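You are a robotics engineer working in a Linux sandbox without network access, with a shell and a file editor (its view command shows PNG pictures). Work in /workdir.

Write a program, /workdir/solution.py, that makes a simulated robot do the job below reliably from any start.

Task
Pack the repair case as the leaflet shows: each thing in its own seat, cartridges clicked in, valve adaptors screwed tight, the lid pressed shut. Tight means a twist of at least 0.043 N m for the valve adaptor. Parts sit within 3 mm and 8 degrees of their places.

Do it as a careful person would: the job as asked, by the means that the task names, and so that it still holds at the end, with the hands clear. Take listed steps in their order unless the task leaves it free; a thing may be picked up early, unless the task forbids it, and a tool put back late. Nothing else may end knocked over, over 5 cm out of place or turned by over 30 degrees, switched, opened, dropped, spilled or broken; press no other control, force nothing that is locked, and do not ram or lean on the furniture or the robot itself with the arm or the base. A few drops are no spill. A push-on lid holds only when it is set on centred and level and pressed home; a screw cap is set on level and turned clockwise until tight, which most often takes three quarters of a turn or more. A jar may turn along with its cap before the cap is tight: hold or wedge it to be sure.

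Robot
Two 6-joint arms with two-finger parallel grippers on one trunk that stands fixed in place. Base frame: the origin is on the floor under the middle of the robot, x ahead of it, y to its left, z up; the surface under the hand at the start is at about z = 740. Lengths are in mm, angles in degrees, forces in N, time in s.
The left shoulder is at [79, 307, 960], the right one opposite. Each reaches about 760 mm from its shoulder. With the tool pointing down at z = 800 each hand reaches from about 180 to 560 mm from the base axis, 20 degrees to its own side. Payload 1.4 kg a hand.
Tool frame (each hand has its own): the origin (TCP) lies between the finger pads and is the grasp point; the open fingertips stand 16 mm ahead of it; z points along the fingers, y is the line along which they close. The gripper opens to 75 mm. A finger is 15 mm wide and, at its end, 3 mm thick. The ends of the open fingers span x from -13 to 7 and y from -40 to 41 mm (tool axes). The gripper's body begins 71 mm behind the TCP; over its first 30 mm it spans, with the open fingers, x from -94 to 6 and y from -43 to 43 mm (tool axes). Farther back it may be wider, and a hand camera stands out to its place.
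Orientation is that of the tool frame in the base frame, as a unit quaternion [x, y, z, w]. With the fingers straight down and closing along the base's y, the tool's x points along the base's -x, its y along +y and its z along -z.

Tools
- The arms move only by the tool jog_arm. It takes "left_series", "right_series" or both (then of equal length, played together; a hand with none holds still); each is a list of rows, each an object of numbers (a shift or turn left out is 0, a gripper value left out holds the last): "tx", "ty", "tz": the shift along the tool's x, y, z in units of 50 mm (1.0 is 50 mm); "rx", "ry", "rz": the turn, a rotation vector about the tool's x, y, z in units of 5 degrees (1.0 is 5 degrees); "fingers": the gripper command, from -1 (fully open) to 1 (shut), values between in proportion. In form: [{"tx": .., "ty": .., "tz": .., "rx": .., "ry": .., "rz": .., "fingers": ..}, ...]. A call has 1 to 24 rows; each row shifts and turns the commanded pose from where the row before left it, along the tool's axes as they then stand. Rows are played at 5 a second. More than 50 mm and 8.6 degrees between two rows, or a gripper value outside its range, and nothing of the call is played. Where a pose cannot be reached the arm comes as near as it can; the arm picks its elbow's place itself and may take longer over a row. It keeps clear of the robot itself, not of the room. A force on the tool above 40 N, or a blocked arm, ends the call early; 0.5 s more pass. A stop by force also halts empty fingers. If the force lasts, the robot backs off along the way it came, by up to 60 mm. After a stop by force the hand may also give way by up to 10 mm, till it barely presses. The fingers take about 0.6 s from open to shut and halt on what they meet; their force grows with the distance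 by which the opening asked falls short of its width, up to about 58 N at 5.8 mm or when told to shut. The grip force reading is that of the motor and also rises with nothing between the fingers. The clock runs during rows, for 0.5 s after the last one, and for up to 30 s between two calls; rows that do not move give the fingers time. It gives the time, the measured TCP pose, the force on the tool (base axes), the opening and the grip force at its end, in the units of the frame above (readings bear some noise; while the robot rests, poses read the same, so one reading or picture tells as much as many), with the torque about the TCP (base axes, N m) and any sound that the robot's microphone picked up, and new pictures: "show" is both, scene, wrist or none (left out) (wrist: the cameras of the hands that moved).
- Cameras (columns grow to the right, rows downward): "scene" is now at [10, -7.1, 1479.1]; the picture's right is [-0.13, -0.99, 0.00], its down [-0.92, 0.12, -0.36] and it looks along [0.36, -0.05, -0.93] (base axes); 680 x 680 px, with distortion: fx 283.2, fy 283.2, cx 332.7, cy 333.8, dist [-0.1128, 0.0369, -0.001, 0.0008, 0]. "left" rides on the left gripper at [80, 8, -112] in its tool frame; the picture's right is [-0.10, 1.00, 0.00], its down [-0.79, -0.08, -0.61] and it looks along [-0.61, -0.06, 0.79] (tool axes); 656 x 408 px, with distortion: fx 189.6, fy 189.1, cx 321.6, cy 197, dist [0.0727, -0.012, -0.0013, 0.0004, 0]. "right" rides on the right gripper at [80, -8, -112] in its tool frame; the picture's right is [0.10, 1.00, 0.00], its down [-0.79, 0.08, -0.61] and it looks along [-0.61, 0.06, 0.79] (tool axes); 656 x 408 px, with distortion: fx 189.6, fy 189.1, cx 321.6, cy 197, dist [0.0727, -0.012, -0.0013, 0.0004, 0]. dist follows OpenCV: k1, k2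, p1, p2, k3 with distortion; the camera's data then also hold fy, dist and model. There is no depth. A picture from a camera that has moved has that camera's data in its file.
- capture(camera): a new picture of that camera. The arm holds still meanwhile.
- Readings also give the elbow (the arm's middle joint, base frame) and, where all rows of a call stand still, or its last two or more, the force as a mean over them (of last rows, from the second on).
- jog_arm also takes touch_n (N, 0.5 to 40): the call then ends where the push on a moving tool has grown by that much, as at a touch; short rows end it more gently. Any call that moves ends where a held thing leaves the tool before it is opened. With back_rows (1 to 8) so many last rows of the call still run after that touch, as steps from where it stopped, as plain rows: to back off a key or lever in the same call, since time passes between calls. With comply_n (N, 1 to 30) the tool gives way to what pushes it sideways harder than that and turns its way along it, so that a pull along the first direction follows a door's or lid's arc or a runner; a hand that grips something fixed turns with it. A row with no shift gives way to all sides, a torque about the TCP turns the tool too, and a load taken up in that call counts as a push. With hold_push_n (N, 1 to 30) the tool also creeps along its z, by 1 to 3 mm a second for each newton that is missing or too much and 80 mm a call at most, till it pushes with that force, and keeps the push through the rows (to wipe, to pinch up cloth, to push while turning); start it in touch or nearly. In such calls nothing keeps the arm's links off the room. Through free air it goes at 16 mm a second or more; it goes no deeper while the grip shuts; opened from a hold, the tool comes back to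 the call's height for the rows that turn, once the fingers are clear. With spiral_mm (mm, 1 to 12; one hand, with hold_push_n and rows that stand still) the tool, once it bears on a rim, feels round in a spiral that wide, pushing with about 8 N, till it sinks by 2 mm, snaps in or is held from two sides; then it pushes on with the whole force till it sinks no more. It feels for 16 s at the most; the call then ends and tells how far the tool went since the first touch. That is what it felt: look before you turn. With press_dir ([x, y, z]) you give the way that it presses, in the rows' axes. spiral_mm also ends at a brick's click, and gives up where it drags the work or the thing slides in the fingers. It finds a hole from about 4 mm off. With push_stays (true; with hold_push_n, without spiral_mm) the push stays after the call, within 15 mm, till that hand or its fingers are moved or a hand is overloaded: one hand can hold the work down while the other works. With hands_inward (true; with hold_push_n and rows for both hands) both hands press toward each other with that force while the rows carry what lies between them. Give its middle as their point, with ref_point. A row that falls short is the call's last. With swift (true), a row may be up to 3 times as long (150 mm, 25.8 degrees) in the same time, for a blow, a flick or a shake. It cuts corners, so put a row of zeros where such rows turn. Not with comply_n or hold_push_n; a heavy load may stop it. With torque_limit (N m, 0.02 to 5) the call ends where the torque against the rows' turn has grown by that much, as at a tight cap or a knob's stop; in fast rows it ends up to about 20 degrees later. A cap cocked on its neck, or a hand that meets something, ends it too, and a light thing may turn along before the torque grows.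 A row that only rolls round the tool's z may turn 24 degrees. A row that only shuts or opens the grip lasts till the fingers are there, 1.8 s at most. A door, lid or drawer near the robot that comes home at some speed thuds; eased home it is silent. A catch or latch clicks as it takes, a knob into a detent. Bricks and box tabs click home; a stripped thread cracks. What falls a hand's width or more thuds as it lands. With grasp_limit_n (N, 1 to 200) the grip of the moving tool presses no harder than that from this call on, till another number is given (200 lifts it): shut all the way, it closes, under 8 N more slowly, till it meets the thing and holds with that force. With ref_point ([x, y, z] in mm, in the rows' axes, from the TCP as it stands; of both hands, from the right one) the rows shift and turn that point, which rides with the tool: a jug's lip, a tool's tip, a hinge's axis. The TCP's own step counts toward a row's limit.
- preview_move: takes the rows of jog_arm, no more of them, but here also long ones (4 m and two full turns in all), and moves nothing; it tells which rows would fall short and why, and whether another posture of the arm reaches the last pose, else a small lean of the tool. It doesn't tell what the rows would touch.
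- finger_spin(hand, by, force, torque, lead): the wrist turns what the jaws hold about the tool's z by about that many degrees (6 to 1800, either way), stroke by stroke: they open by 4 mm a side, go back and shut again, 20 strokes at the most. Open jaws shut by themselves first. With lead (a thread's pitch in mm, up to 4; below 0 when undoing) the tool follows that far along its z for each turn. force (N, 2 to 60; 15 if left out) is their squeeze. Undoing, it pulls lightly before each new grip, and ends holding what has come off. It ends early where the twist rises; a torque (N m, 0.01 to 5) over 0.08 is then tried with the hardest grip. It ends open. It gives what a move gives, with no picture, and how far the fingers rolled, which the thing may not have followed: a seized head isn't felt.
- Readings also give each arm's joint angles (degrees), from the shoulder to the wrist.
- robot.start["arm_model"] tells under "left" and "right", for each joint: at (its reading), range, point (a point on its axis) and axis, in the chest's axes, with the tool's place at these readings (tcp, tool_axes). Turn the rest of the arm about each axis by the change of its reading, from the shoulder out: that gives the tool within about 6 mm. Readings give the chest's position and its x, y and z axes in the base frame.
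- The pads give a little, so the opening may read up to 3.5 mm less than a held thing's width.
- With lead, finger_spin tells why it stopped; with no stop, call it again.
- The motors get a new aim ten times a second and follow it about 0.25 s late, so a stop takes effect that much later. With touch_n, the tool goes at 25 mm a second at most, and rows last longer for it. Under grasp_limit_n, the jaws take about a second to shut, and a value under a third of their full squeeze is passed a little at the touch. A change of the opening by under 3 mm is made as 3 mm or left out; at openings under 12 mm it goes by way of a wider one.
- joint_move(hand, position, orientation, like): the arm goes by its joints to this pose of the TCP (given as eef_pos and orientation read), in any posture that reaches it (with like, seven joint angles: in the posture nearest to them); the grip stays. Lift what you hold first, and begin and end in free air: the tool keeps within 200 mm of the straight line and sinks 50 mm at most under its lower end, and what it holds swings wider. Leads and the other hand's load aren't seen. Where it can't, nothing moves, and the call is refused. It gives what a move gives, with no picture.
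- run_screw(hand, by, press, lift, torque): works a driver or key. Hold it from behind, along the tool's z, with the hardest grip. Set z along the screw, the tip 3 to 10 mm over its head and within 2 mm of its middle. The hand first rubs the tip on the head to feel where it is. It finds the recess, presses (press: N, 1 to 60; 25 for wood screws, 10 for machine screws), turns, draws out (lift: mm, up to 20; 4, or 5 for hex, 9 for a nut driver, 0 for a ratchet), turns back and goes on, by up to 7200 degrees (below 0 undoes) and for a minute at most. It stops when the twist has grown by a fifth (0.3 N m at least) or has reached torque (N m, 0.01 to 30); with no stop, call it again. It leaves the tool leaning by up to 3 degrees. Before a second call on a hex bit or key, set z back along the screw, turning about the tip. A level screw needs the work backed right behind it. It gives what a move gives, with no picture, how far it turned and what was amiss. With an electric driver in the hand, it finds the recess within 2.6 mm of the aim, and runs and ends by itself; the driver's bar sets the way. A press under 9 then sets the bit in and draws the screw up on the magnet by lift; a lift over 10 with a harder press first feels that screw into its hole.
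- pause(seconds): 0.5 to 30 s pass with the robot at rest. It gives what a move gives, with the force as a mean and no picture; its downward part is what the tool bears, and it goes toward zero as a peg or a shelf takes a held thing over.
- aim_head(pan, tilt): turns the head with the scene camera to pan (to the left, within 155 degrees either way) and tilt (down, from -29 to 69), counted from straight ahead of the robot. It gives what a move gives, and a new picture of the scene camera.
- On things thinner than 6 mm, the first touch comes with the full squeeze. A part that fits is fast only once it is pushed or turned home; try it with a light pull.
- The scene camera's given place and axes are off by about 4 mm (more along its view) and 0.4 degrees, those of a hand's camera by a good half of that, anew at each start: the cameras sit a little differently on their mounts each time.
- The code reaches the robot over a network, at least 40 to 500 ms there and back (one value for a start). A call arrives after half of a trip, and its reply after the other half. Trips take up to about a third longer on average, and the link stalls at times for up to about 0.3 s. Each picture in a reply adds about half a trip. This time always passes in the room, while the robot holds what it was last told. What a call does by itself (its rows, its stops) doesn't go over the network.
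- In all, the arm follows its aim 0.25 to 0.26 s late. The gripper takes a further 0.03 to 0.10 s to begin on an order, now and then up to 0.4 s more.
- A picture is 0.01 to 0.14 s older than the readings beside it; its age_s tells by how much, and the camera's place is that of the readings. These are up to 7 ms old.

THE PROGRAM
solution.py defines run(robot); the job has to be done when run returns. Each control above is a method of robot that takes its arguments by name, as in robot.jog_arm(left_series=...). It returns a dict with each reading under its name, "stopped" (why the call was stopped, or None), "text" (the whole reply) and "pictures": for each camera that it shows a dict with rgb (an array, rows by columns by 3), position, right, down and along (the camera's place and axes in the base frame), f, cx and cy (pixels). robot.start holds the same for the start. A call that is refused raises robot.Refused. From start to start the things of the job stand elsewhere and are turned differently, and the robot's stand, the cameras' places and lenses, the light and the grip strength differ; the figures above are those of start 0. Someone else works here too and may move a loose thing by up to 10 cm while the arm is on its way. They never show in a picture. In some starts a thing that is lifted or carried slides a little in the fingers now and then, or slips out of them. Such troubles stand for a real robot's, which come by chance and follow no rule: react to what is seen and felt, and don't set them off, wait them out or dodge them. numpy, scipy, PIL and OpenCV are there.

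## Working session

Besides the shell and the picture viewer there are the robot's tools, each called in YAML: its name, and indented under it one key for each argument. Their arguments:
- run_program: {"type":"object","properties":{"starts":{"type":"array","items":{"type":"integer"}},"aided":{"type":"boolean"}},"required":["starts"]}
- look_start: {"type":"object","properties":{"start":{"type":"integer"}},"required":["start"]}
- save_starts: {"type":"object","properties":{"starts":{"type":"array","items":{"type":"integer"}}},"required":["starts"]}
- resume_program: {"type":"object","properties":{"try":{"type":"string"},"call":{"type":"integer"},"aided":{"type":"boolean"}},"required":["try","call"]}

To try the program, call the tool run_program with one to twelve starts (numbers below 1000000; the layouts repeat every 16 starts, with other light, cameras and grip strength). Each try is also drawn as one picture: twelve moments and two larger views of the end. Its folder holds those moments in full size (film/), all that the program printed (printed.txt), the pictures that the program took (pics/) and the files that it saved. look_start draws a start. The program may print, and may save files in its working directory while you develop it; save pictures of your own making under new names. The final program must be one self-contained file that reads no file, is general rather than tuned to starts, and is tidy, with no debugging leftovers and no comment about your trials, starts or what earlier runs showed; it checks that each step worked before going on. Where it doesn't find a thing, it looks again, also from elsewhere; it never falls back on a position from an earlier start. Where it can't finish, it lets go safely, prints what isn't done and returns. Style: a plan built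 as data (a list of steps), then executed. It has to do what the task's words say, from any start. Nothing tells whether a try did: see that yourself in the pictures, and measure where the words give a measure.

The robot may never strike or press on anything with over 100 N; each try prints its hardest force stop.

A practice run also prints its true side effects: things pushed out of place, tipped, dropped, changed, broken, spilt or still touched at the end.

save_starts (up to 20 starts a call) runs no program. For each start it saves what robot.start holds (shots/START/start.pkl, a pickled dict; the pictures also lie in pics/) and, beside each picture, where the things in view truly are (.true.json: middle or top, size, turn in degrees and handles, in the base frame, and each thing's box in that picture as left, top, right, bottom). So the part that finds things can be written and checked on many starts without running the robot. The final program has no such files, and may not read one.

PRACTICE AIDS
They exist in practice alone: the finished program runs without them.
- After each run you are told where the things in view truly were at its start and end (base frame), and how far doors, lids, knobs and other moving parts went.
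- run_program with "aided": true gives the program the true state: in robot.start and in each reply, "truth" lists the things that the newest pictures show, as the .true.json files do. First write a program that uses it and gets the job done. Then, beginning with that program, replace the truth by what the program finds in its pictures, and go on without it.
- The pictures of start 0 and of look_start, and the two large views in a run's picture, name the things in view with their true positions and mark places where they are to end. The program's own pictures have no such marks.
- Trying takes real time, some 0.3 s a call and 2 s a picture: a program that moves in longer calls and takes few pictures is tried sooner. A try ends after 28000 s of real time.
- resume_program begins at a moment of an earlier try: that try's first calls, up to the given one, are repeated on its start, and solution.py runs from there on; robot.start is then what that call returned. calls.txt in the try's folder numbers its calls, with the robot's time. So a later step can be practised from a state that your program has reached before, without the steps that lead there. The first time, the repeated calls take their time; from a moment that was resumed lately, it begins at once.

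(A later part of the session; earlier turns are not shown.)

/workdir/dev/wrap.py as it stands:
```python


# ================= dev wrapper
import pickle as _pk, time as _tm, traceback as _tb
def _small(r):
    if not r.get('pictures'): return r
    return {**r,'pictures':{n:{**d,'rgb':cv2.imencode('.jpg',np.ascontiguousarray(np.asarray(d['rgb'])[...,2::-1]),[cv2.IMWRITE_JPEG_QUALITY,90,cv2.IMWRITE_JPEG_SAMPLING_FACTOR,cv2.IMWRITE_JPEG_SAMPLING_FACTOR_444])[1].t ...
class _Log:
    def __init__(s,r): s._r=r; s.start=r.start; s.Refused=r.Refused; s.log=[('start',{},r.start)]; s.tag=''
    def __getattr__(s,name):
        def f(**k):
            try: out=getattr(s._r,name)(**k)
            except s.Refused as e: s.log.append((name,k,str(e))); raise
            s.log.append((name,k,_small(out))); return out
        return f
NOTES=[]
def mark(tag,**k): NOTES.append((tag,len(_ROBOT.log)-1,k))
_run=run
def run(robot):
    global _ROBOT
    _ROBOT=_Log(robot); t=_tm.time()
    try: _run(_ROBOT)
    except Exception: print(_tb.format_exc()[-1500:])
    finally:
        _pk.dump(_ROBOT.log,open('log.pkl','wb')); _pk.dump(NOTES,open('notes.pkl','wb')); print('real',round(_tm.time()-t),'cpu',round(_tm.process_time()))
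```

```bash
cd /workdir; ls; wc -l src/*; cat build.sh
```

```text
build.sh
dev
pics
runs
shots
solution.py
src
src_019
start0
truths.txt
v
   101 src/a_head.py
    84 src/b_mesh.py
    67 src/c_kin.py
   149 src/d_cam.py
   135 src/e_match.py
    84 src/f_case.py
   162 src/g_parts.py
   208 src/g_search.py
   245 src/h_arm.py
    75 src/i_room.py
    57 src/j_calibrate.py
   128 src/k_grasp.py
   132 src/k_reach.py
   132 src/l_bench.py
   544 src/m_hands.py
   201 src/n_plan.py
  2504 total
#!/bin/bash
# usage: build.sh [dev files...]  (no args: final build)
cd /workdir
if [ $# -eq 0 ]; then cat src/*.py > solution.py; else cat src/*.py "$@" dev/wrap.py > solution.py; fi
python3 -c "import ast;ast.parse(open('/workdir/solution.py').read())" && wc -l solution.py
python3 dev/lint.py
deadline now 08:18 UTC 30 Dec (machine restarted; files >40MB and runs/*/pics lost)
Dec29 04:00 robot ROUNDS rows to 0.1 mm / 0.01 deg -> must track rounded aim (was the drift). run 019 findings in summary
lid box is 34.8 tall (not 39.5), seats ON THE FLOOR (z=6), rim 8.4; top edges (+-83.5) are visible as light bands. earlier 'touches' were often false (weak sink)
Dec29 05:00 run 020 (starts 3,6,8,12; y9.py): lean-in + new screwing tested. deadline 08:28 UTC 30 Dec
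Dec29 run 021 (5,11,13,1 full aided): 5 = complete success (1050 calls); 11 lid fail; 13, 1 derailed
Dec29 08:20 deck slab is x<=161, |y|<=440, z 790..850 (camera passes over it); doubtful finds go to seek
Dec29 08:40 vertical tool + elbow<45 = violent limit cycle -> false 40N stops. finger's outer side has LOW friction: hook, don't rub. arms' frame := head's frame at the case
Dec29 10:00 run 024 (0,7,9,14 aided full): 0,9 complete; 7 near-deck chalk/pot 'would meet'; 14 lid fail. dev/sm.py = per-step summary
```

```bash
cd /workdir; cat src/m_hands.py
```

```text
# ---------------------------------------------------------------- taking and placing

FINE = (1.6, 1.0, 0.7)
LOOKOUTS = [(x, y) for x, ys in ((200, (120, 400, -400, -120)), (420, (-150, -450, 450, 150))) for y in ys]
SEARCH = [(0, 0), (0, 0), (0.9, 0), (-0.9, 0), (0, 0.9), (0, -0.9), (1.8, 0), (-1.8, 0)]
ENTRY_MARGIN = 2.0
CASE_FRICTION = 2.4
THREAD_PITCH, TIGHT_TWIST, FEWEST_TURNS, MOST_TURNS = 0.8, 0.06, 2.5, 11


def meeting_point(sightings, height, height_spread, size):
    """The point that agrees best with some lines of sight, each from an eye to a measured point, and with a height."""
    normal = np.diag([0, 0, height_spread ** -2])
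    pull = normal @ [0, 0, height]
    for (eye, point), spread in zip(sightings[::-1], (0.4, 1.0)):
        along = np.outer(point - eye, point - eye) / norm(point - eye) ** 2
        weight = (np.eye(3) - along) / spread ** 2 + along / (220 / size) ** 2
        normal, pull = normal + weight, pull + weight @ point
    return np.linalg.solve(normal, pull)


@dataclass
class Load:
    """A thing in the fingers: the tool's pose in its frame, where it lay, where and how the hand's camera last
    measured it, and the seat that has caught it once a snap is heard."""
    thing: Thing
    grasp: np.ndarray
    opening: float
    origin: np.ndarray
    measured_at: np.ndarray = None
    measured_grasp: np.ndarray = None
    imprint: Imprint = None
    score: float = 0.0
    catch: np.ndarray = None

    @property
    def foot(self):
        return inverse(self.grasp)[:3, 3]

    def pose(self, tool):
        return tool @ inverse(self.grasp)

    def spot(self, corner):
        """A corner of its underside, in the tool's frame."""
        return carry(inverse(self.grasp), corner * self.thing.kind.size / 2)


class Hands:
    """Moves of the two arms over the bench."""

    def __init__(self, robot):
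        self.robot, self.bench = robot, Bench()
        self.arms = [Arm(robot, side) for side in SIGNS]

    def travel(self, arm, goal, pace=28.0):
        """Go up, across and down to a tool pose, with the other arm out of the way."""
        for other in self.arms:
            if other is not arm and not other.parked and not np.allclose(goal, parking(arm.side)):
                self.park(other)
        if not arm.in_step:
            arm.lift(np.clip(BENCH_Z + 110 - arm.tool[2, 3], 0, 45))
            arm.regain_step()
        arm.parked = False
        arm.recall_frame(goal[:3, 3])
        spots, load = [BODY_SPOTS, finger_spots(arm.opening)[::4]], arm.load
        if load:
            spots.append(carry(inverse(load.grasp), spots_on(load.thing.kind.bulk, 8)))
        joints = route(arm, goal, np.vstack(spots), self.bench.terrain(load and load.thing))
        if joints is None:
            raise Trouble("there is no free way for the arm")
        self.check(arm, arm.follow(paced(arm.side, joints, pace)))

    def check(self, arm, played=True):
        if arm.load and arm.opening < 0.6 * arm.load.opening:
            raise Trouble(f"the {arm.load.thing.kind.name} has left the fingers")
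        if not played and (arm.load is None or arm.load.thing.seat is None):
            raise Trouble("the arm was stopped")

    def park(self, arm):
        if not arm.parked:
            self.travel(arm, parking(arm.side), 40)
            arm.parked = True

    def head_picture(self):
        """The bench from the head, with both arms out of the way."""
        for arm in self.arms:
            self.park(arm)
        picture = Picture(self.robot.aim_head(pan=0, tilt=60)["pictures"]["scene"])
        return picture.without([part.moved(arm.tool) for arm in self.arms for part in (PALM, fingers_mesh(arm.opening))], 7)

    def seek(self, finds):
        """Look for missing things with the hands' cameras: at doubtful finds, along the near edge where the head does not
        see, over the bench, and in the case."""
        bench = self.bench
        for place in [find.thing.centre[:2] for find in finds] + LOOKOUTS:
            arm = self.arms[int(place[1] < 0)]
            for tool in viewpoints(arm, np.array([*place, BENCH_Z]), bench.terrain(), 1) if bench.missing() else []:
                arm.open_to(0)
                self.travel(arm, tool, 40)
                finds += bench.search(arm.look(), bench.loose()).things(bench.missing(), place, 220)
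                mark("seek", side=arm.side, camera=arm.tool @ arm.mount, tool=arm.tool, finds=[(find.thing.kind.name, round(find.likeness, 2), find.thing.centre.round().tolist()) for find in finds])
                bench.adopt(finds, SURE)
        for arm in self.arms:
            for tool in viewpoints(arm, bench.case[:3, 3], bench.terrain(), 1) if set(bench.missing()) - {LID} else []:
                self.travel(arm, tool, 40)
                picture = self.sight_case(arm)
                search = CaseSearch(picture, bench.backdrop(picture), bench.case)
                finds += [find for find in map(search.stray, set(bench.missing()) - {LID}) if find.likeness > 0.6]
                mark("strays", side=arm.side, camera=picture.camera, tool=arm.tool, finds=[(find.thing.kind.name, round(find.likeness, 2), find.thing.centre.round().tolist()) for find in finds])
        bench.adopt(finds)

    def take_stock(self):
        """See anew where the case and the things are."""
        picture = self.head_picture()
        self.bench.follow_case(picture)
        self.seek(self.bench.update(picture))

    def calibrate(self):
        """Look at the empty case from many postures, to learn how the arms and their cameras truly stand."""
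        def view_of_case(arm):
            picture = arm.look()
            start = slide(picture, paint_case, picture.view_of(bench.case), 3, 45)
            return match(picture, paint_case, start, [30, 30, 30, 5, 5, 5], (4, 3, 2, *FINE))

        bench, sightings, mounts = self.bench, [], {arm: arm.mount for arm in self.arms}
        for arm in self.arms:
            for number, tool in enumerate(viewpoints(arm, bench.case[:3, 3], bench.terrain(), 6)):
                self.travel(arm, tool, 40)
                if number == 0:
                    mounts[arm] = arm.mount = find_mount(arm)
                    posture, sways = arm.joints, []
                    for way in (1, -1, 1):
                        arm.follow(posture - np.outer([1, 2, 2, 2, 1, 0], way * (USUAL_PLAY > 0)))
                        view = view_of_case(arm).view
                        sways.append((arm.readings + arm.offsets, way, view))
                    arm.play = fit_play(arm, sways)
                    arm.slack = -arm.play / 2
                    mark("play", play=arm.play * 10, sways=sways)
                found = view_of_case(arm)
                if found.score > 0.5:
                    sightings.append((arm, arm.joints - arm.offsets, found.view))
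                    fit_arms(self.arms, sightings, mounts, bench.case)

    def sight_case(self, arm):
        """Measure the case in a hand's picture; it also shows how high and level the hand truly is."""
        bench, picture = self.bench, arm.look()
        if arm.load:
            arm.load.thing.pose = arm.load.pose(arm.tool)
        clear = picture.without(bench.meshes(), 3)
        focus = shift(*np.clip(carry(inverse(bench.case), arm.tool[:3, 3])[:2], np.negative(CASE_HALF), CASE_HALF))
        view = picture.view_of(bench.case)
        found = match(clear, paint_case, view, [8, 8, 6, 1.5, 1.5, 3], (3.0, *FINE))
        for reach in (30, 80):
            if found.score < 0.6:
                wide = match(clear, paint_case, slide(clear, paint_case, view, 4, reach), [30, 30, 10, 3, 3, 10], (6, 4, 3, 2, *FINE))
                found = wide if wide.score > found.score + 0.03 else found
        mark("case", score=found.score, change=to_six(inverse(focus) @ inverse(view) @ found.view @ focus))
        if found.score < 0.45:
            raise Trouble("the case is not where it was")
        seen = picture.camera @ found.view
        level = shift(*(seen @ focus)[:2, 3], BENCH_Z) @ turn_z(yaw_of(seen)) @ inverse(focus)
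        arm.correct(level @ inverse(seen))
        picture.camera = arm.tool @ arm.mount
        bench.move_case(level)
        return picture

    def sight_load(self, arm):
        """Measure, over the bare bench, where the held thing sits in the fingers. At first its height in them is known by touch."""
        load, whole = arm.load, arm.look()
        kind, picture = load.thing.kind, whole.without(self.bench.meshes(load.thing), 0)
        guess, across = load.pose(arm.tool), turn_z(yaw_of(arm.tool, 1) - 90)[:3, :3]
        spread = [2, 0.7, 1.5 if load.imprint else 0.12, 0.05, 0.05, 0.01 if kind.spins == ROUND else 0.5]
        found, score = measured(picture, kind.mesh, guess, spread, FINE, across)
        mark("load", side=arm.side, kind=kind.name, guess=guess, found=found, score=score, camera=picture.camera, tool=arm.tool)
        if load.imprint and (score < load.score - 0.1 or norm((found - guess)[:3, 3]) > 4):
            raise Trouble(f"the {kind.name} has slipped in the fingers")
        load.thing.pose = found if score > 0.3 else guess
        load.grasp = load.measured_grasp = inverse(load.thing.pose) @ arm.tool
        load.measured_at, load.imprint, load.score = arm.tool, Imprint(whole, load.thing.mesh), score

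    def sight_thing(self, arm, thing, widely):
        """The line of sight to a thing on the bench, whose pose is brought up to date. Widely, it may lie any way nearby."""
        def fit(guess):
            spread = [15, 15, 8, 0.05, 0.05, 0.01 if guess.round else 12]
            return measured(picture, kind.mesh, guess.pose, spread, (2.5, *FINE), reach=40 if widely and guess is thing else 8)

        def merit(each):
            place, score = each
            neck = filled(picture, NECK.moved(place)) if kind is CARTRIDGE else 0
            return score + 0.3 * neck - norm((carry(place, kind.centre) - thing.centre)[:2]) / 400

        kind, picture, guesses = thing.kind, arm.look().without(self.bench.meshes(thing), 0), [thing]
        if widely:
            guesses += [find.thing for find in self.bench.search(picture).things([kind], thing.centre, 90)]
            guesses += [guess.turned(180) for guess in guesses if not guess.round and len(kind.spins) != 2]
        fits = list(map(fit, guesses))
        found, score = max(fits, key=merit)
        mark("thing", side=arm.side, kind=kind.name, guess=thing.pose, found=found, score=score, camera=picture.camera, tool=arm.tool, scores=[round(f[1], 2) for f in fits])
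        if score < 0.45:
            self.bench.disprove(thing)
            raise Trouble(f"the {kind.name} is not where it was")
        sighting = picture.camera[:3, 3], carry(found, kind.centre)
        height = BENCH_Z + carry(kind.rests()[int(lean_of(found) > 45)], kind.centre)[2]
        centre = meeting_point([sighting], height, 2.5, kind.span)
        thing.pose = shift(*(centre - sighting[1])[:2], height - sighting[1][2]) @ found
        return sighting

    def take(self, arm, thing, tool, finely):
        """Look at a thing, feel for the bench beside it, and close the fingers on it: finely at the height that its seat
        asks for, else down at the bench. Tells whether it was where it was thought."""
        kind, grasp, before = thing.kind, inverse(thing.pose) @ tool, thing.pose
        terrain, width, low = self.bench.terrain(thing), float(kind.width_for(grasp)), grounded(tool, kind.width, kind.ledge)
        opening = next((width + more for more in (30, 22, 16) if terrain.room(carry(low, finger_spots(width + more + 8)), True) > -1),
                       width + 12)
        arm.open_to(opening)
        self.travel(arm, shift(z=HOVER) @ low)
        sightings = [self.sight_thing(arm, thing, True)]
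        spin = min(turn_z(np.array(kind.spins)), key=lambda spin: norm(to_six(inverse(before) @ thing.pose @ spin)[3:]))
        thing.pose = thing.pose @ spin
        change = to_six(inverse(before) @ thing.pose)
        if norm(change[:3]) > 25 or norm(change[3:]) > 12:
            return False
        self.check(arm, arm.glide(arm.raised(grounded(thing.pose @ grasp, opening, kind.ledge), 11), 5))
        if not arm.touch_down(PINCH, arm.tip_height - kind.ledge):
            raise Trouble("the fingers did not find the bench")
        rise = np.array([0, 0, kind.ledge - arm.tip_height])
        if norm(rise) > 14:
            raise Trouble("the fingers came down on something")
        arm.correct(pose(rise))
        sightings = [(eye + rise, point + rise) for eye, point in sightings]
        thing.pose = pose(meeting_point(sightings, thing.centre[2], 0.4, kind.span) - thing.centre) @ thing.pose
        mark("touch", rise=rise[2], side=arm.side, elbow=arm.joints[2], lean=lean_of(arm.tool @ DOWN), finely=finely)
        sightings.append(self.sight_thing(arm, thing, False))
        centre = meeting_point(sightings, thing.centre[2], 0.4, kind.span)
        arm.correct(shift(z=thing.centre[2] - centre[2]))
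        thing.pose = shift(*(centre - thing.centre)[:2]) @ thing.pose
        tool = thing.pose @ grasp if finely else grounded(thing.pose @ grasp, opening, kind.ledge)
        if finely:
            arm.trim(PINCH, carry(tool, PINCH), yaw_of(tool, 1), aside=0.7, high=1.3)
            if kind.ribbed:
                width = 8.0
                arm.open_to(12.5)
                arm.touch_down(PINCH, 2.5)
        elif norm((carry(arm.tool, PINCH) - carry(tool, PINCH))[:2]) > 2.5:
            arm.sink(PINCH, -10)
            arm.trim(PINCH, carry(tool, PINCH), yaw_of(tool, 1), aside=1.5)
            arm.touch_down(PINCH, arm.tip_height - kind.ledge)
        arm.shut(kind.grip)
        self.hold(arm, thing, width)
        if finely:
            self.sight_load(arm)
        return True

    def pick_out(self, arm, thing, tool):
        """Look closely at a thing that lies loose in the case, and pinch it as low as its neighbours allow."""
        bench, kind, grasp = self.bench, thing.kind, inverse(thing.pose) @ tool
        width = float(kind.width_for(grasp))
        arm.open_to(width + 12)
        self.travel(arm, shift(z=HOVER) @ tool)
        picture = self.sight_case(arm)
        found, score = measured(picture, kind.mesh, thing.pose, [8, 8, 3, 0.05, 0.05, 0.01 if thing.round else 12], (2.5, *FINE),
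                                reach=12, backdrop=bench.backdrop(picture))
        mark("thing", side=arm.side, kind=kind.name, guess=thing.pose, found=found, score=score, camera=picture.camera, tool=arm.tool)
        thing.pose, thing.astray = found if score > 0.35 else thing.pose, False
        tool = skimming(thing.pose @ grasp, width + 12, bench.terrain(thing))
        self.close_on_case(arm, inverse(bench.case) @ tool, width + 12, kind.grip)
        bench.disproved += [thing] * bool(score < 0.35)
        self.hold(arm, thing, width)

    def hold(self, arm, thing, width):
        """Note that the fingers have drawn a thing to their middle and squared it, and lift it."""
< truncated lines 272-311 >
... - kind.seats[0][2, 3] - kind.rim

    def still_held(self, arm, picture, leeway):
        """Whether the held thing sits in the fingers as it was measured. The lid sags in them, so its handle is measured anew."""
        load = arm.load
        mark("held", side=arm.side, kind=load.thing.kind.name, found=load.pose(arm.tool), camera=picture.camera, case=self.bench.case,
             likeness=load.imprint.likeness(picture))
        if load.thing.kind is not LID:
            return load.imprint.fits(picture, leeway)
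        guess = arm.tool @ inverse(load.measured_grasp)
        found, score = measured(picture, LID.mesh, guess, [2, 0.05, 3.5, 0.02, 1.2, 0.02], (2.5, *FINE), guess[:3, :3])
        mark("lid", score=score * 100, change=to_six(inverse(guess) @ found)[[0, 2, 4]])
        load.grasp = inverse(found) @ arm.tool
        return score > 0.6

    def line_up(self, arm, entry):
        """Bring the held thing to where the shoulder alone takes it to a pose in the case. Tells whether it has stayed in the fingers as it was."""
        load, kind, leans = arm.load, arm.load.thing.kind, any(arm.load.thing.kind.lean)
        for _ in range(8):
            if not self.still_held(arm, self.sight_case(arm), int(leans)):
                return False
            target = self.bench.case @ entry
            heading = None if kind.spins == ROUND else yaw_of(target @ load.grasp, 1)
            change = arm.change_to(load.foot, target[:3, 3], heading)
            landing = inverse(target) @ load.pose(arm.tool_at(arm.joints + change))
            uneven = np.abs(landing[2, :2]) @ kind.size[:2] > max(2.5, kind.size[0] / 45) or lean_of(landing) > 3
            rough = uneven or not 1.5 < self.gaps(arm).min() < 20 or np.abs(change[3:5]).max() > 2.5
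            mark("over", gap=self.gaps(arm).min(), change=change * [1, 1, 1, 4.2, 2.9, 1], lean=lean_of(landing), rough=rough)
            if rough:
                self.check(arm, arm.glide(arm.raised(target @ load.grasp, 10), 2.5))
            elif arm.trim(load.foot, target[:3, 3], heading, 0.7 if leans else 0.4) < (2.5 if leans else 1.2):
                return True
        raise Trouble(f"the {kind.name} cannot be brought over its seat")

    def way_in(self, arm, seat):
        """The seat, turned as suits the arm best, and the corner of it that a long thing enters first."""
        load, kind, terrain = arm.load, arm.load.thing.kind, self.bench.terrain(arm.load.thing)
        place, spins = self.bench.case @ seat, turn_z(np.array(kind.spins))
        cost = seat_costs(arm, kind, place, load.grasp, terrain, leeway=2.5)
        if kind is ADAPTOR:
            cost -= np.minimum(stroke_steps(arm, place @ spins @ load.grasp, terrain), 10) / 2
        if np.isinf(cost).all():
            raise Trouble(f"the {kind.name} cannot get to its seat as it is held")
        seat = seat @ spins[cost.argmin()]
        corners = np.array([[1, 1, 0], [1, -1, 0], [-1, 1, 0], [-1, -1, 0]]) * any(kind.lean)
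        tools = self.bench.case @ seat @ np.array([leaning(kind, corner, *kind.lean) for corner in corners]) @ load.grasp
        turn, joints = (self.bench.case @ seat)[:3, :3], arm.solve(tools)
        rises = [arm.wrist_turns(angles, load.spot(corner), turn @ corner)[1] for angles, corner in zip(joints, corners)]
        return seat, corners[np.argmin(np.minimum(strain(arm, tools, terrain), 50) + 6 * np.abs(np.add(rises, 0.1)))]

    def lean_in(self, arm, seat, corner):
        """Dip the held thing's low corner into its seat, shove it against the two walls there, and lay the thing down from there."""
        load, kind = arm.load, arm.load.thing.kind
        spot, turn = load.spot(corner), (self.bench.case @ seat)[:3, :3]
        rise = arm.wrist_turns(arm.joints, spot, (ENTRY_MARGIN + 0.5) * turn @ corner)[1]
        dip = np.clip(kind.rim / 2 + rise, 0.4 * kind.rim, 0.75 * kind.rim)
        self.check(arm, arm.sink(spot, self.gaps(arm).min() + dip))
        arm.trim(spot, carry(arm.tool, spot) - [0, 0, self.gaps(arm).min() + dip], aside=4, high=kind.rim / 5, tries=3)
        before, depth = carry(arm.tool, spot), -self.gaps(arm).min()
        self.check(arm, arm.shove(spot, (ENTRY_MARGIN + 4) * turn @ corner))
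        mark("shoved", depth=depth, went=(carry(arm.tool, spot) - before) @ turn * (corner + [0, 0, 1]),
             past=(carry(inverse(self.bench.case @ seat), carry(arm.tool, spot)) * corner - kind.size / 2)[:2], corner=corner[:2])
        place = shift(*carry(arm.tool, spot)[:2], BENCH_Z + seat[2, 3]) @ turn_z(yaw_of(load.pose(arm.tool))) @ pose(-corner * kind.size / 2)
        leans = [(along, 1) for along in np.linspace(1, 0, 5)] + [(0, across) for across in np.linspace(0.9, 0, 10)]
        tools = place @ np.array([leaning(kind, corner, *each) for each in np.multiply(leans, kind.lean)]) @ load.grasp
        self.check(arm, arm.follow(arm.solve(tools), firmly=True, bearing=(load.foot, 0.8 * turn @ corner - [0, 0, 3])))

    def insert(self, arm, seat, presses=()):
        """Bring the held thing over its seat by the hand's camera and lower it in, then press harder and harder till it snaps."""
        bench, load, kind = self.bench, arm.load, arm.load.thing.kind
        corner, refusals = None, 0
        for offset in SEARCH:
            arriving = corner is None
            if arriving:
                seat, corner = self.way_in(arm, seat)
            entry = shift(z=kind.rim) @ seat @ shift(*offset)
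            if corner.any():
                entry = entry @ pose(-ENTRY_MARGIN * corner - [0, 0, 1]) @ turn_z(75 * sum(offset) / kind.size[0]) @ leaning(kind, corner, *kind.lean)
            if arriving:
                self.travel(arm, arm.raised(bench.case @ entry @ load.grasp, 30 if kind is LID else 15))
            if self.line_up(arm, entry):
                load.catch = seat if presses else None
                if corner.any():
                    self.lean_in(arm, seat, corner)
                else:
                    first = min(kind.rim, 4.5)
                    self.check(arm, arm.sink(load.foot, self.gaps(arm).min() + first, kind.rim - first + 1, firmly=True))
                if load.thing.seat is not None:
                    return
                picture = self.sight_case(arm)
                unmoved, gaps = self.still_held(arm, picture, 1), self.gaps(arm)
                mark("sunk", elbow=arm.joints[2], lean=lean_of(arm.tool @ DOWN), gaps=[gaps.min(), gaps.max()], off=to_six(inverse(bench.case @ seat) @ load.pose(arm.tool)))
                entered = gaps.mean() < -2 if kind is LID else gaps.max() < -0.75 * kind.rim and (unmoved or kind.grip > 20)
                for force in presses if entered else ():
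                    if load.thing.seat is None:
                        arm.press(PINCH, force)
                if entered and not presses:
                    load.thing.seat = seat
                if load.thing.seat is not None:
                    return
                refusals += entered
                if unmoved and not entered and abs(gaps.min()) < 3.5 and not corner.any():
                    ray = load.thing.centre - picture.camera[:3, 3]
                    load.grasp = inverse(pose(-gaps.min() * ray / ray[2]) @ load.pose(arm.tool)) @ arm.tool
                arm.sink(load.foot, min(self.gaps(arm).min(), 0) - (18 if corner.any() else 11))
                if refusals > 2:
                    break
                if unmoved and arm.in_step:
                    continue
            self.travel(arm, load.measured_at)
            self.sight_load(arm)
            corner = None
        raise Trouble(f"the {kind.name} does not go into its seat")

    def check_packed(self, arm, thing):
        """See, from two heights if need be, that a thing that was let go sits in its seat."""
        for _ in range(2):
            picture = self.sight_case(arm).without(self.bench.meshes(thing), 0)
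            found, score = measured(picture, thing.kind.mesh, thing.pose, [3, 3, 3, 0.05, 0.05, 0.01], FINE,
                                    backdrop=self.bench.backdrop(picture, *self.bench.things))
            mark("packed", side=arm.side, kind=thing.kind.name, camera=picture.camera, tool=arm.tool, case=self.bench.case, found=found, score=score, off=(inverse(thing.pose) @ found)[:3, 3])
            ray = thing.centre - picture.camera[:3, 3]
            if score > 0.28 and norm(np.cross((found - thing.pose)[:3, 3], ray)) < 2.8 * norm(ray):
                return
            self.travel(arm, shift(z=30) @ arm.tool)
        self.bench.things.remove(thing)
        raise Trouble(f"the {thing.kind.name} does not sit in its seat")

    def close_on_case(self, arm, grasp, opening, force):
        """Close the fingers on something that is fast to the case, at a tool pose in the case's frame."""
        arm.open_to(opening)
        self.travel(arm, shift(z=24) @ self.bench.case @ grasp, 34)
        for _ in range(3):
            self.sight_case(arm)
            goal = carry(self.bench.case @ grasp, PINCH)
            if norm((carry(arm.tool, PINCH) - goal)[:2]) < 4.5:
                break
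            self.check(arm, arm.glide(shift(z=22) @ self.bench.case @ grasp))
        self.check(arm, arm.glide(self.bench.case @ grasp, 3))
        arm.trim(PINCH, goal, aside=2.2, high=1.8, tries=3)
        arm.shut(force)
        mark("closed", opening=arm.opening, off=carry(arm.tool, PINCH) - goal)

    def draw_back(self, arm, height=HOVER):
        """Open the fingers a little and lift them clear."""
        arm.open_to(arm.opening + 9)
        arm.lift(height, 3)

    def drag_case(self, arm, grasp, goal):
        """Pinch the case's wall and slide the case to a goal."""
        bench = self.bench
        self.close_on_case(arm, grasp, 15, 45)
        if not 0.3 < arm.opening < 6:
            raise Trouble("the fingers missed the case's wall")
        for legs in range(math.ceil(norm((goal - bench.case)[:3, 3]) / 80), 0, -1):
            end = between(bench.case, goal, 1 / legs)
            way = (end - bench.case)[:3, 3]
            self.check(arm, arm.glide(end @ grasp, 6, bearing=(inverse(grasp)[:3, 3], CASE_FRICTION * way / (norm(way) + 3))))
            heading = turn_z(yaw_of(arm.tool @ inverse(grasp)))
            bench.move_case(shift(*carry(arm.tool, PINCH)[:2], BENCH_Z) @ heading @ shift(*-carry(grasp, PINCH)[:2]))
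            mark("dragged", short=to_six(inverse(bench.case) @ end)[[0, 1, 5]])
            self.sight_case(arm)
        self.draw_back(arm)

    def draw_in(self, pull, thing):
        """Set a fingertip on a thing and slide it along. Tells whether it was where it was thought."""
        arm, before = pull.arm, thing.centre
        arm.open_to(pull.opening)
        self.travel(arm, pose(-0.25 * (pull.tool[:3, 2] * [100, 100, 0] - [0, 0, 160])) @ pull.tool)
        sightings = [self.sight_thing(arm, thing, True)]
        if norm(thing.centre - before) > 35:
            return False
        for height in (16, 9):
            self.check(arm, arm.glide(arm.raised(pose(thing.centre - before) @ pull.tool, height)))
            sightings.append(self.sight_thing(arm, thing, False))
            centre = meeting_point(sightings, thing.centre[2], 6, thing.kind.span)
            rise = np.array([0, 0, thing.centre[2] - centre[2]])
            arm.correct(pose(rise))
            sightings = [(eye + rise, point + rise) for eye, point in sightings]
            thing.pose = pose(centre + rise - thing.centre) @ thing.pose
            mark("pin", rise=rise[2], joints=arm.joints)
        goal = carry(pose(thing.centre - before) @ pull.tool, pull.tip)
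        arm.trim(pull.tip, goal, aside=1.5)
        arm.touch_down(pull.tip, carry(arm.tool, pull.tip)[2] - goal[2])
        mark("rest", off=carry(arm.tool, pull.tip) - goal, side=arm.side, kind=thing.kind.name, camera=arm.look().camera, found=thing.pose, score=1)
        start = arm.tool
        for share in np.linspace(0, 1, 1 + round(norm(pull.way) / 43))[1:]:
            self.check(arm, arm.in_step and arm.glide(pose(share * pull.way) @ start, 4, bearing=(pull.tip, [0, 0, -5])))
            if arm.tip_height < thing.kind.size.min() / 2:
                break
        thing.pose = pose(share * pull.way) @ thing.pose
        mark("pulled", share=share, off=carry(arm.tool, pull.tip) - goal - share * pull.way, side=arm.side, kind=thing.kind.name, camera=arm.look().camera, found=thing.pose, score=1)
        arm.lift(HOVER)
        return True

    def twist(self, arm, thing, angle):
        """Turn the held adaptor clockwise. Tells whether the twist has grown to that of a tight one."""
        spot, before = carry(inverse(arm.tool), thing.pose[:3, 3]) * [1, 0, 1], yaw_of(arm.tool)
        axis, angles = pose(carry(arm.tool, spot)), np.linspace(0, angle, 1 + math.ceil(angle / 6))[1:]
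        tools = shift(z=-THREAD_PITCH * angles / 360) @ axis @ turn_z(-angles) @ inverse(axis) @ arm.tool
        played = arm.follow(arm.solve(tools), bearing=(spot, [0, 0, -1.5]), torque_limit=TIGHT_TWIST)
        thing.turns += ((before - yaw_of(arm.tool) + 30) % 360 - 30) / 360
        mark("twist", turns=thing.turns, stopped=str(arm.reply["stopped"])[:45], tips=arm.tip_height, moment=arm.reply[arm.side + "_moment"][2] * 100)
        return not played and "torque grew" in str(arm.reply["stopped"])

    def screw_tight(self, thing):
        """Turn an adaptor on its stud, stroke by stroke, till its twist has grown at two strokes running."""
        spins, stops = turn_z(np.array(ROUND)), 0
        while stops < 2:
            terrain, holder = self.bench.terrain(thing), next((arm for arm in self.arms if arm.load), None)
            if holder:
                axis = pose(thing.centre)
                arm, holder.load = holder, None
                arm.relax()
                steps = stroke_steps(arm, axis @ spins @ inverse(axis) @ arm.tool, terrain)[0]
            else:
                tips = ADAPTOR.tips + 1 - THREAD_PITCH * min(thing.turns, 4)
                grasps = thing.seat @ shift(z=tips + 15) @ spins @ DOWN @ shift(-PINCH[0])
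                runs = np.array([stroke_steps(arm, self.bench.case @ grasps, terrain) for arm in self.arms])
                which, start = np.unravel_index(runs.argmax(), runs.shape)
                arm, steps = self.arms[which], runs.max()
                if steps < 2:
                    raise Trouble("no hand has room to turn the valve adaptor")
                self.close_on_case(arm, grasps[start], ADAPTOR.width + 9, 25)
            if not 0.7 * ADAPTOR.width < arm.opening < ADAPTOR.width + 2:
                raise Trouble("the fingers missed the valve adaptor on its stud")
            stops = (stops + 1) * (steps > 0 and self.twist(arm, thing, steps * ROUND[1]))
            self.draw_back(arm, 14)
            if thing.turns > MOST_TURNS:
                raise Trouble("the valve adaptor does not get tight")
        if thing.turns < FEWEST_TURNS:
            raise Trouble("the valve adaptor jams on its stud")
```

```bash
cd /workdir; sed -n 268,315p src/m_hands.py; cat src/n_plan.py
```

```text
        self.hold(arm, thing, width)

    def hold(self, arm, thing, width):
        """Note that the fingers have drawn a thing to their middle and squared it, and lift it."""
        kind, heading, pinch = thing.kind, yaw_of(arm.tool, 1), carry(arm.tool, PINCH)
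        mark("shut", opening=arm.opening, off=(inverse(thing.pose) @ arm.tool @ pose(PINCH))[:2, 3], tips=arm.tip_height)
        if not 0.4 * width < arm.opening < width + 3:
            arm.open_to(kind.width + 20)
            raise Trouble(f"the fingers missed the {kind.name}")
        if kind.spins != ROUND or lean_of(thing.pose) > 45:
            heading -= wrapped(heading - yaw_of(thing.pose, 1), 90)
        squaring = cv2.Rodrigues(np.cross(turn_z(heading)[:3, 0], arm.tool[:3, 1]))[0]
        squared = pose(pinch, squaring) @ pose(-pinch) @ thing.pose
        aside = carry(inverse(arm.tool) @ squared, kind.centre)[1]
        arm.load, thing.seat = Load(thing, inverse(squared) @ arm.tool @ shift(y=aside), arm.opening, thing.pose), None
        self.check(arm, arm.sink(PINCH, -9) and arm.lift(23))

    def let_go(self, arm, more=8.0):
        thing = arm.load.thing
        thing.pose = arm.load.pose(arm.tool) if thing.seat is None else self.bench.case @ thing.seat
        arm.open_to(arm.opening + more)
        arm.load = None
        arm.lift(HOVER, 2.5)
        return thing

    def set_down(self, arm, tool, rest):
        """Stand the held thing on the bench, from a tool pose that leaves it resting as given."""
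        load, thing = arm.load, arm.load.thing
        held = np.vstack([carry(inverse(load.grasp), thing.kind.outline), finger_spots(arm.opening)])
        tool = shift(z=-lowest(tool, held)) @ tool
        self.travel(arm, arm.raised(tool, 18))
        arm.touch_down(load.foot, lowest(arm.tool, held))
        self.check(arm)
        arm.correct(shift(z=-lowest(arm.tool, held)))
        self.let_go(arm, 18)
        lying = lean_of(rest) > 45
        turn = 0.0 if thing.kind.spins == ROUND and not lying else wrapped(yaw_of(thing.pose, 2 * lying) - yaw_of(rest, 2 * lying))
        centre = carry(rest, thing.kind.centre)
        thing.pose = shift(*thing.centre[:2]) @ turn_z(turn) @ shift(*-centre[:2]) @ rest

    def gaps(self, arm):
        """How high the corners of the held thing's underside are over the rim of its seat."""
        kind = arm.load.thing.kind
        return carry(arm.load.pose(arm.tool), kind.underside)[:, 2] - BENCH_Z - kind.seats[0][2, 3] - kind.rim

    def still_held(self, arm, picture, leeway):
        """Whether the held thing sits in the fingers as it was measured. The lid sags in them, so its handle is measured anew."""
        load = arm.load
# ---------------------------------------------------------------- the job

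ATTEMPTS = 6
PRESSES = (12, 20, 27, 33, 38)


class Packer:
    """The steps of the job, each of which may be begun again after a trouble."""

    def __init__(self, robot):
        self.hands = Hands(robot)
        self.bench, self.arms = self.hands.bench, self.hands.arms
        self.shunned, self.last_grasp = [], None

    def look_round(self):
        picture = self.hands.head_picture()
        self.bench.survey(picture)
        doubtful = self.bench.update(picture)
        self.hands.calibrate()
        self.hands.seek(doubtful)

    def bring_case_near(self):
        bench, goal = self.bench, place_for_case(self.bench)
        way = np.vstack([carry(between(bench.case, goal, share), CASE_SPOTS * [1.05, 1.08, 1]) for share in np.linspace(0.2, 1, 5)])
        mark("goal", change=to_six(inverse(bench.case) @ goal)[[0, 1, 5]], place=goal[:2, 3])
        for _ in range(4):
            if norm(to_six(inverse(bench.case) @ goal) * [1, 1, 1, 1, 1, 2.5]) < 18:
                return
            self.clear(way, None, goal)
            self.hands.drag_case(*plan_drag(self.arms, bench, goal))
        raise Trouble("the case does not come near")

    def clear(self, points, spared, case):
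        """Move the things aside that are in the way of some points."""
        for _ in range(12):
            things = [thing for thing in self.bench.in_the_way(points) if thing is not spared]
            if not things:
                return
            moves = [(self.plan(thing, case @ thing.kind.seats[0], kept_free=points), thing) for thing in things]
            move, thing = min(moves, key=lambda each: each[0].cost if each[0] else np.inf)
            if move is None:
                self.draw_near(thing, spared)
            else:
                self.make(move, thing)
        raise Trouble("things stay in the way")

    def plan(self, thing, place, kept_free=(), terrain=None):
        """A thing's next move toward a place, or aside if some points are to be kept free."""
        bench = self.bench
        terrain = terrain or bench.terrain(thing)
        seating = seating_costs(self.arms, thing.kind, place, Terrain(bench.fixtures, []) if len(kept_free) else terrain)
        seating = np.minimum(seating, 40) if len(kept_free) else seating
        rests = bench.free_rests(thing, terrain, place[:3, 3], kept_free)
        return plan_move(self.arms, thing, place, seating, terrain, rests, self.shunned, aside=len(kept_free) > 0 or thing.astray)

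    def make(self, move, thing):
        """Make a move. Tells whether the thing is now held, ready for its seat."""
        mark("plan", kind=thing.kind.name, cost=move.cost, side=move.arm.side, direct=move.leave is None, tilt=lean_of(move.take @ DOWN))
        self.last_grasp = move.arm, move.take
        if thing.astray:
            self.hands.pick_out(move.arm, thing, move.take)
            self.hands.set_down(move.arm, move.leave, move.rest)
            self.hands.take_stock()
        elif self.hands.take(move.arm, thing, move.take, finely=move.leave is None) and move.leave is not None:
            self.hands.set_down(move.arm, move.leave, move.rest)
        return move.arm.load is not None

    def draw_near(self, thing, spared=None):
        """Slide a thing that no hand can take toward where one can. Others are moved for it, unless it is itself moved for one."""
        pulls = [pull for pull in (plan_pull(arm, self.bench, thing, np.inf if spared else 4.5) for arm in self.arms) if pull]
        if not pulls:
            raise Trouble(f"the {thing.kind.name} is out of reach")
        pull = min(pulls, key=lambda each: each.cost)
        mark("pull", kind=thing.kind.name, cost=pull.cost, side=pull.arm.side, tilt=lean_of(pull.tool @ DOWN), way=pull.way[:2], elbow=pull.arm.solve(pull.tool)[2])
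        self.clear(pull.sweep(thing), thing, self.bench.case)
        if self.hands.draw_in(pull, thing):
            self.hands.take_stock()

    def make_way(self, thing, place):
        """Deal with what keeps a thing from its seat: the case's place, its neighbours or its own place."""
        bench = self.bench
        bare = bench.terrain(*bench.loose())
        if np.isinf(seating_costs(self.arms, thing.kind, place, bare)).all():
            return self.bring_case_near()
        move = self.plan(thing, place, terrain=bare)
        points = carry(move.take, np.vstack([BODY_SPOTS, finger_spots(thing.kind.width + 12)])) if move else ()
        if move and any(other is not thing for other in bench.in_the_way(points)):
            return self.clear(points, thing, bench.case)
        return self.draw_near(thing)

    def fetch(self, kind, seat):
        """Get a thing of a kind into a hand, held as its seat asks. Returns the arm."""
        bench = self.bench
        for _ in range(12):
            if not bench.loose(kind):
                raise Trouble(f"the {kind.name} does not show")
            moves = [(self.plan(thing, bench.case @ seat), thing) for thing in bench.loose(kind)]
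            move, thing = min(moves, key=lambda each: each[0].cost if each[0] else 1000 + reaches(each[1].centre).min())
            if move is None:
                self.make_way(thing, bench.case @ seat)
            elif self.make(move, thing):
                return move.arm
        raise Trouble(f"the {kind.name} does not come to hand")

    def packed(self, kind, seat):
        return next((thing for thing in self.bench.things
                     if thing.kind is kind and thing.seat is not None and norm((thing.seat - seat)[:2, 3]) < 1), None)

    def lay(self, name, number, presses=()):
        kind = KINDS[name]
        if not self.packed(kind, kind.seats[number]):
            arm = self.fetch(kind, kind.seats[number])
            self.hands.insert(arm, kind.seats[number], presses)
            thing = self.hands.let_go(arm)
            if not presses:
                self.hands.check_packed(arm, thing)

    def click_in(self, name, number):
        self.lay(name, number, PRESSES)

    def screw_on(self, name, number):
        kind, seat = KINDS[name], KINDS[name].seats[number]
        if not self.packed(kind, seat):
            self.hands.insert(self.fetch(kind, seat), seat)
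        self.hands.screw_tight(self.packed(kind, seat))

    def stand_clear(self):
        self.hands.head_picture()

    def let_go_safely(self):
        """Put what a hand holds back where it lay, and open the hands."""
        for arm in self.arms:
            load = arm.load
            if load and load.thing.seat is None and arm.opening > 0.6 * load.opening:
                try:
                    self.hands.set_down(arm, load.origin @ load.grasp, load.origin)
                except Trouble as trouble:
                    print(f"While putting back the {load.thing.kind.name}: {trouble}")
            arm.load = None
            if not arm.parked:
                self.hands.draw_back(arm)

    def recover(self, step):
        """Free the hands, and see anew where things are."""
        self.shunned += [self.last_grasp] * bool(self.last_grasp)
        self.let_go_safely()
        for arm in self.arms:
            arm.local_frames.clear()
        if step.action is not Packer.look_round:
            self.hands.take_stock()

    def carry_out(self, step):
        """Do a step, beginning again after each trouble. Tells whether it got done."""
        self.shunned, self.last_grasp = [], None
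        mark("begin", kind=step.text)
        for attempt in range(ATTEMPTS):
            try:
                if attempt:
                    self.recover(step)
                step.action(self, *step.arguments)
                return True
            except Trouble as trouble:
                mark("trouble", why=str(trouble))
                print(f"{step.text}: {trouble}")
        return False


@dataclass
class Step:
    text: str
    action: object
    arguments: tuple = ()


def steps_for(verb, action, *names):
    """One step for each seat of the named kinds."""
    return [Step(f"{verb} {name}" + f" {number + 1}" * (len(KINDS[name].seats) > 1), action, (name, number))
            for name in names for number in range(len(KINDS[name].seats))]


PLAN = [
    Step("look round", Packer.look_round),
    Step("bring the case near", Packer.bring_case_near),
    *steps_for("lay in", Packer.lay, "green lever", "yellow lever", "blue lever"),
    *steps_for("click in", Packer.click_in, "cartridge"),
    *steps_for("lay in", Packer.lay, "spoke key", "patch tin", "rim tape", "brake pad"),
    *steps_for("screw on", Packer.screw_on, "valve adaptor"),
    *steps_for("stand in", Packer.lay, "lamp cell", "inflator head", "chalk", "glue pot"),
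    *steps_for("press on", Packer.click_in, "lid"),
    Step("stand clear", Packer.stand_clear),
]


def run(robot):
    packer = Packer(robot)
    for number, step in enumerate(PLAN):
        if not packer.carry_out(step):
            packer.let_go_safely()
            print("Not done: " + ", ".join(left.text for left in PLAN[number:]))
            return
    print("The case is packed and shut.")
```

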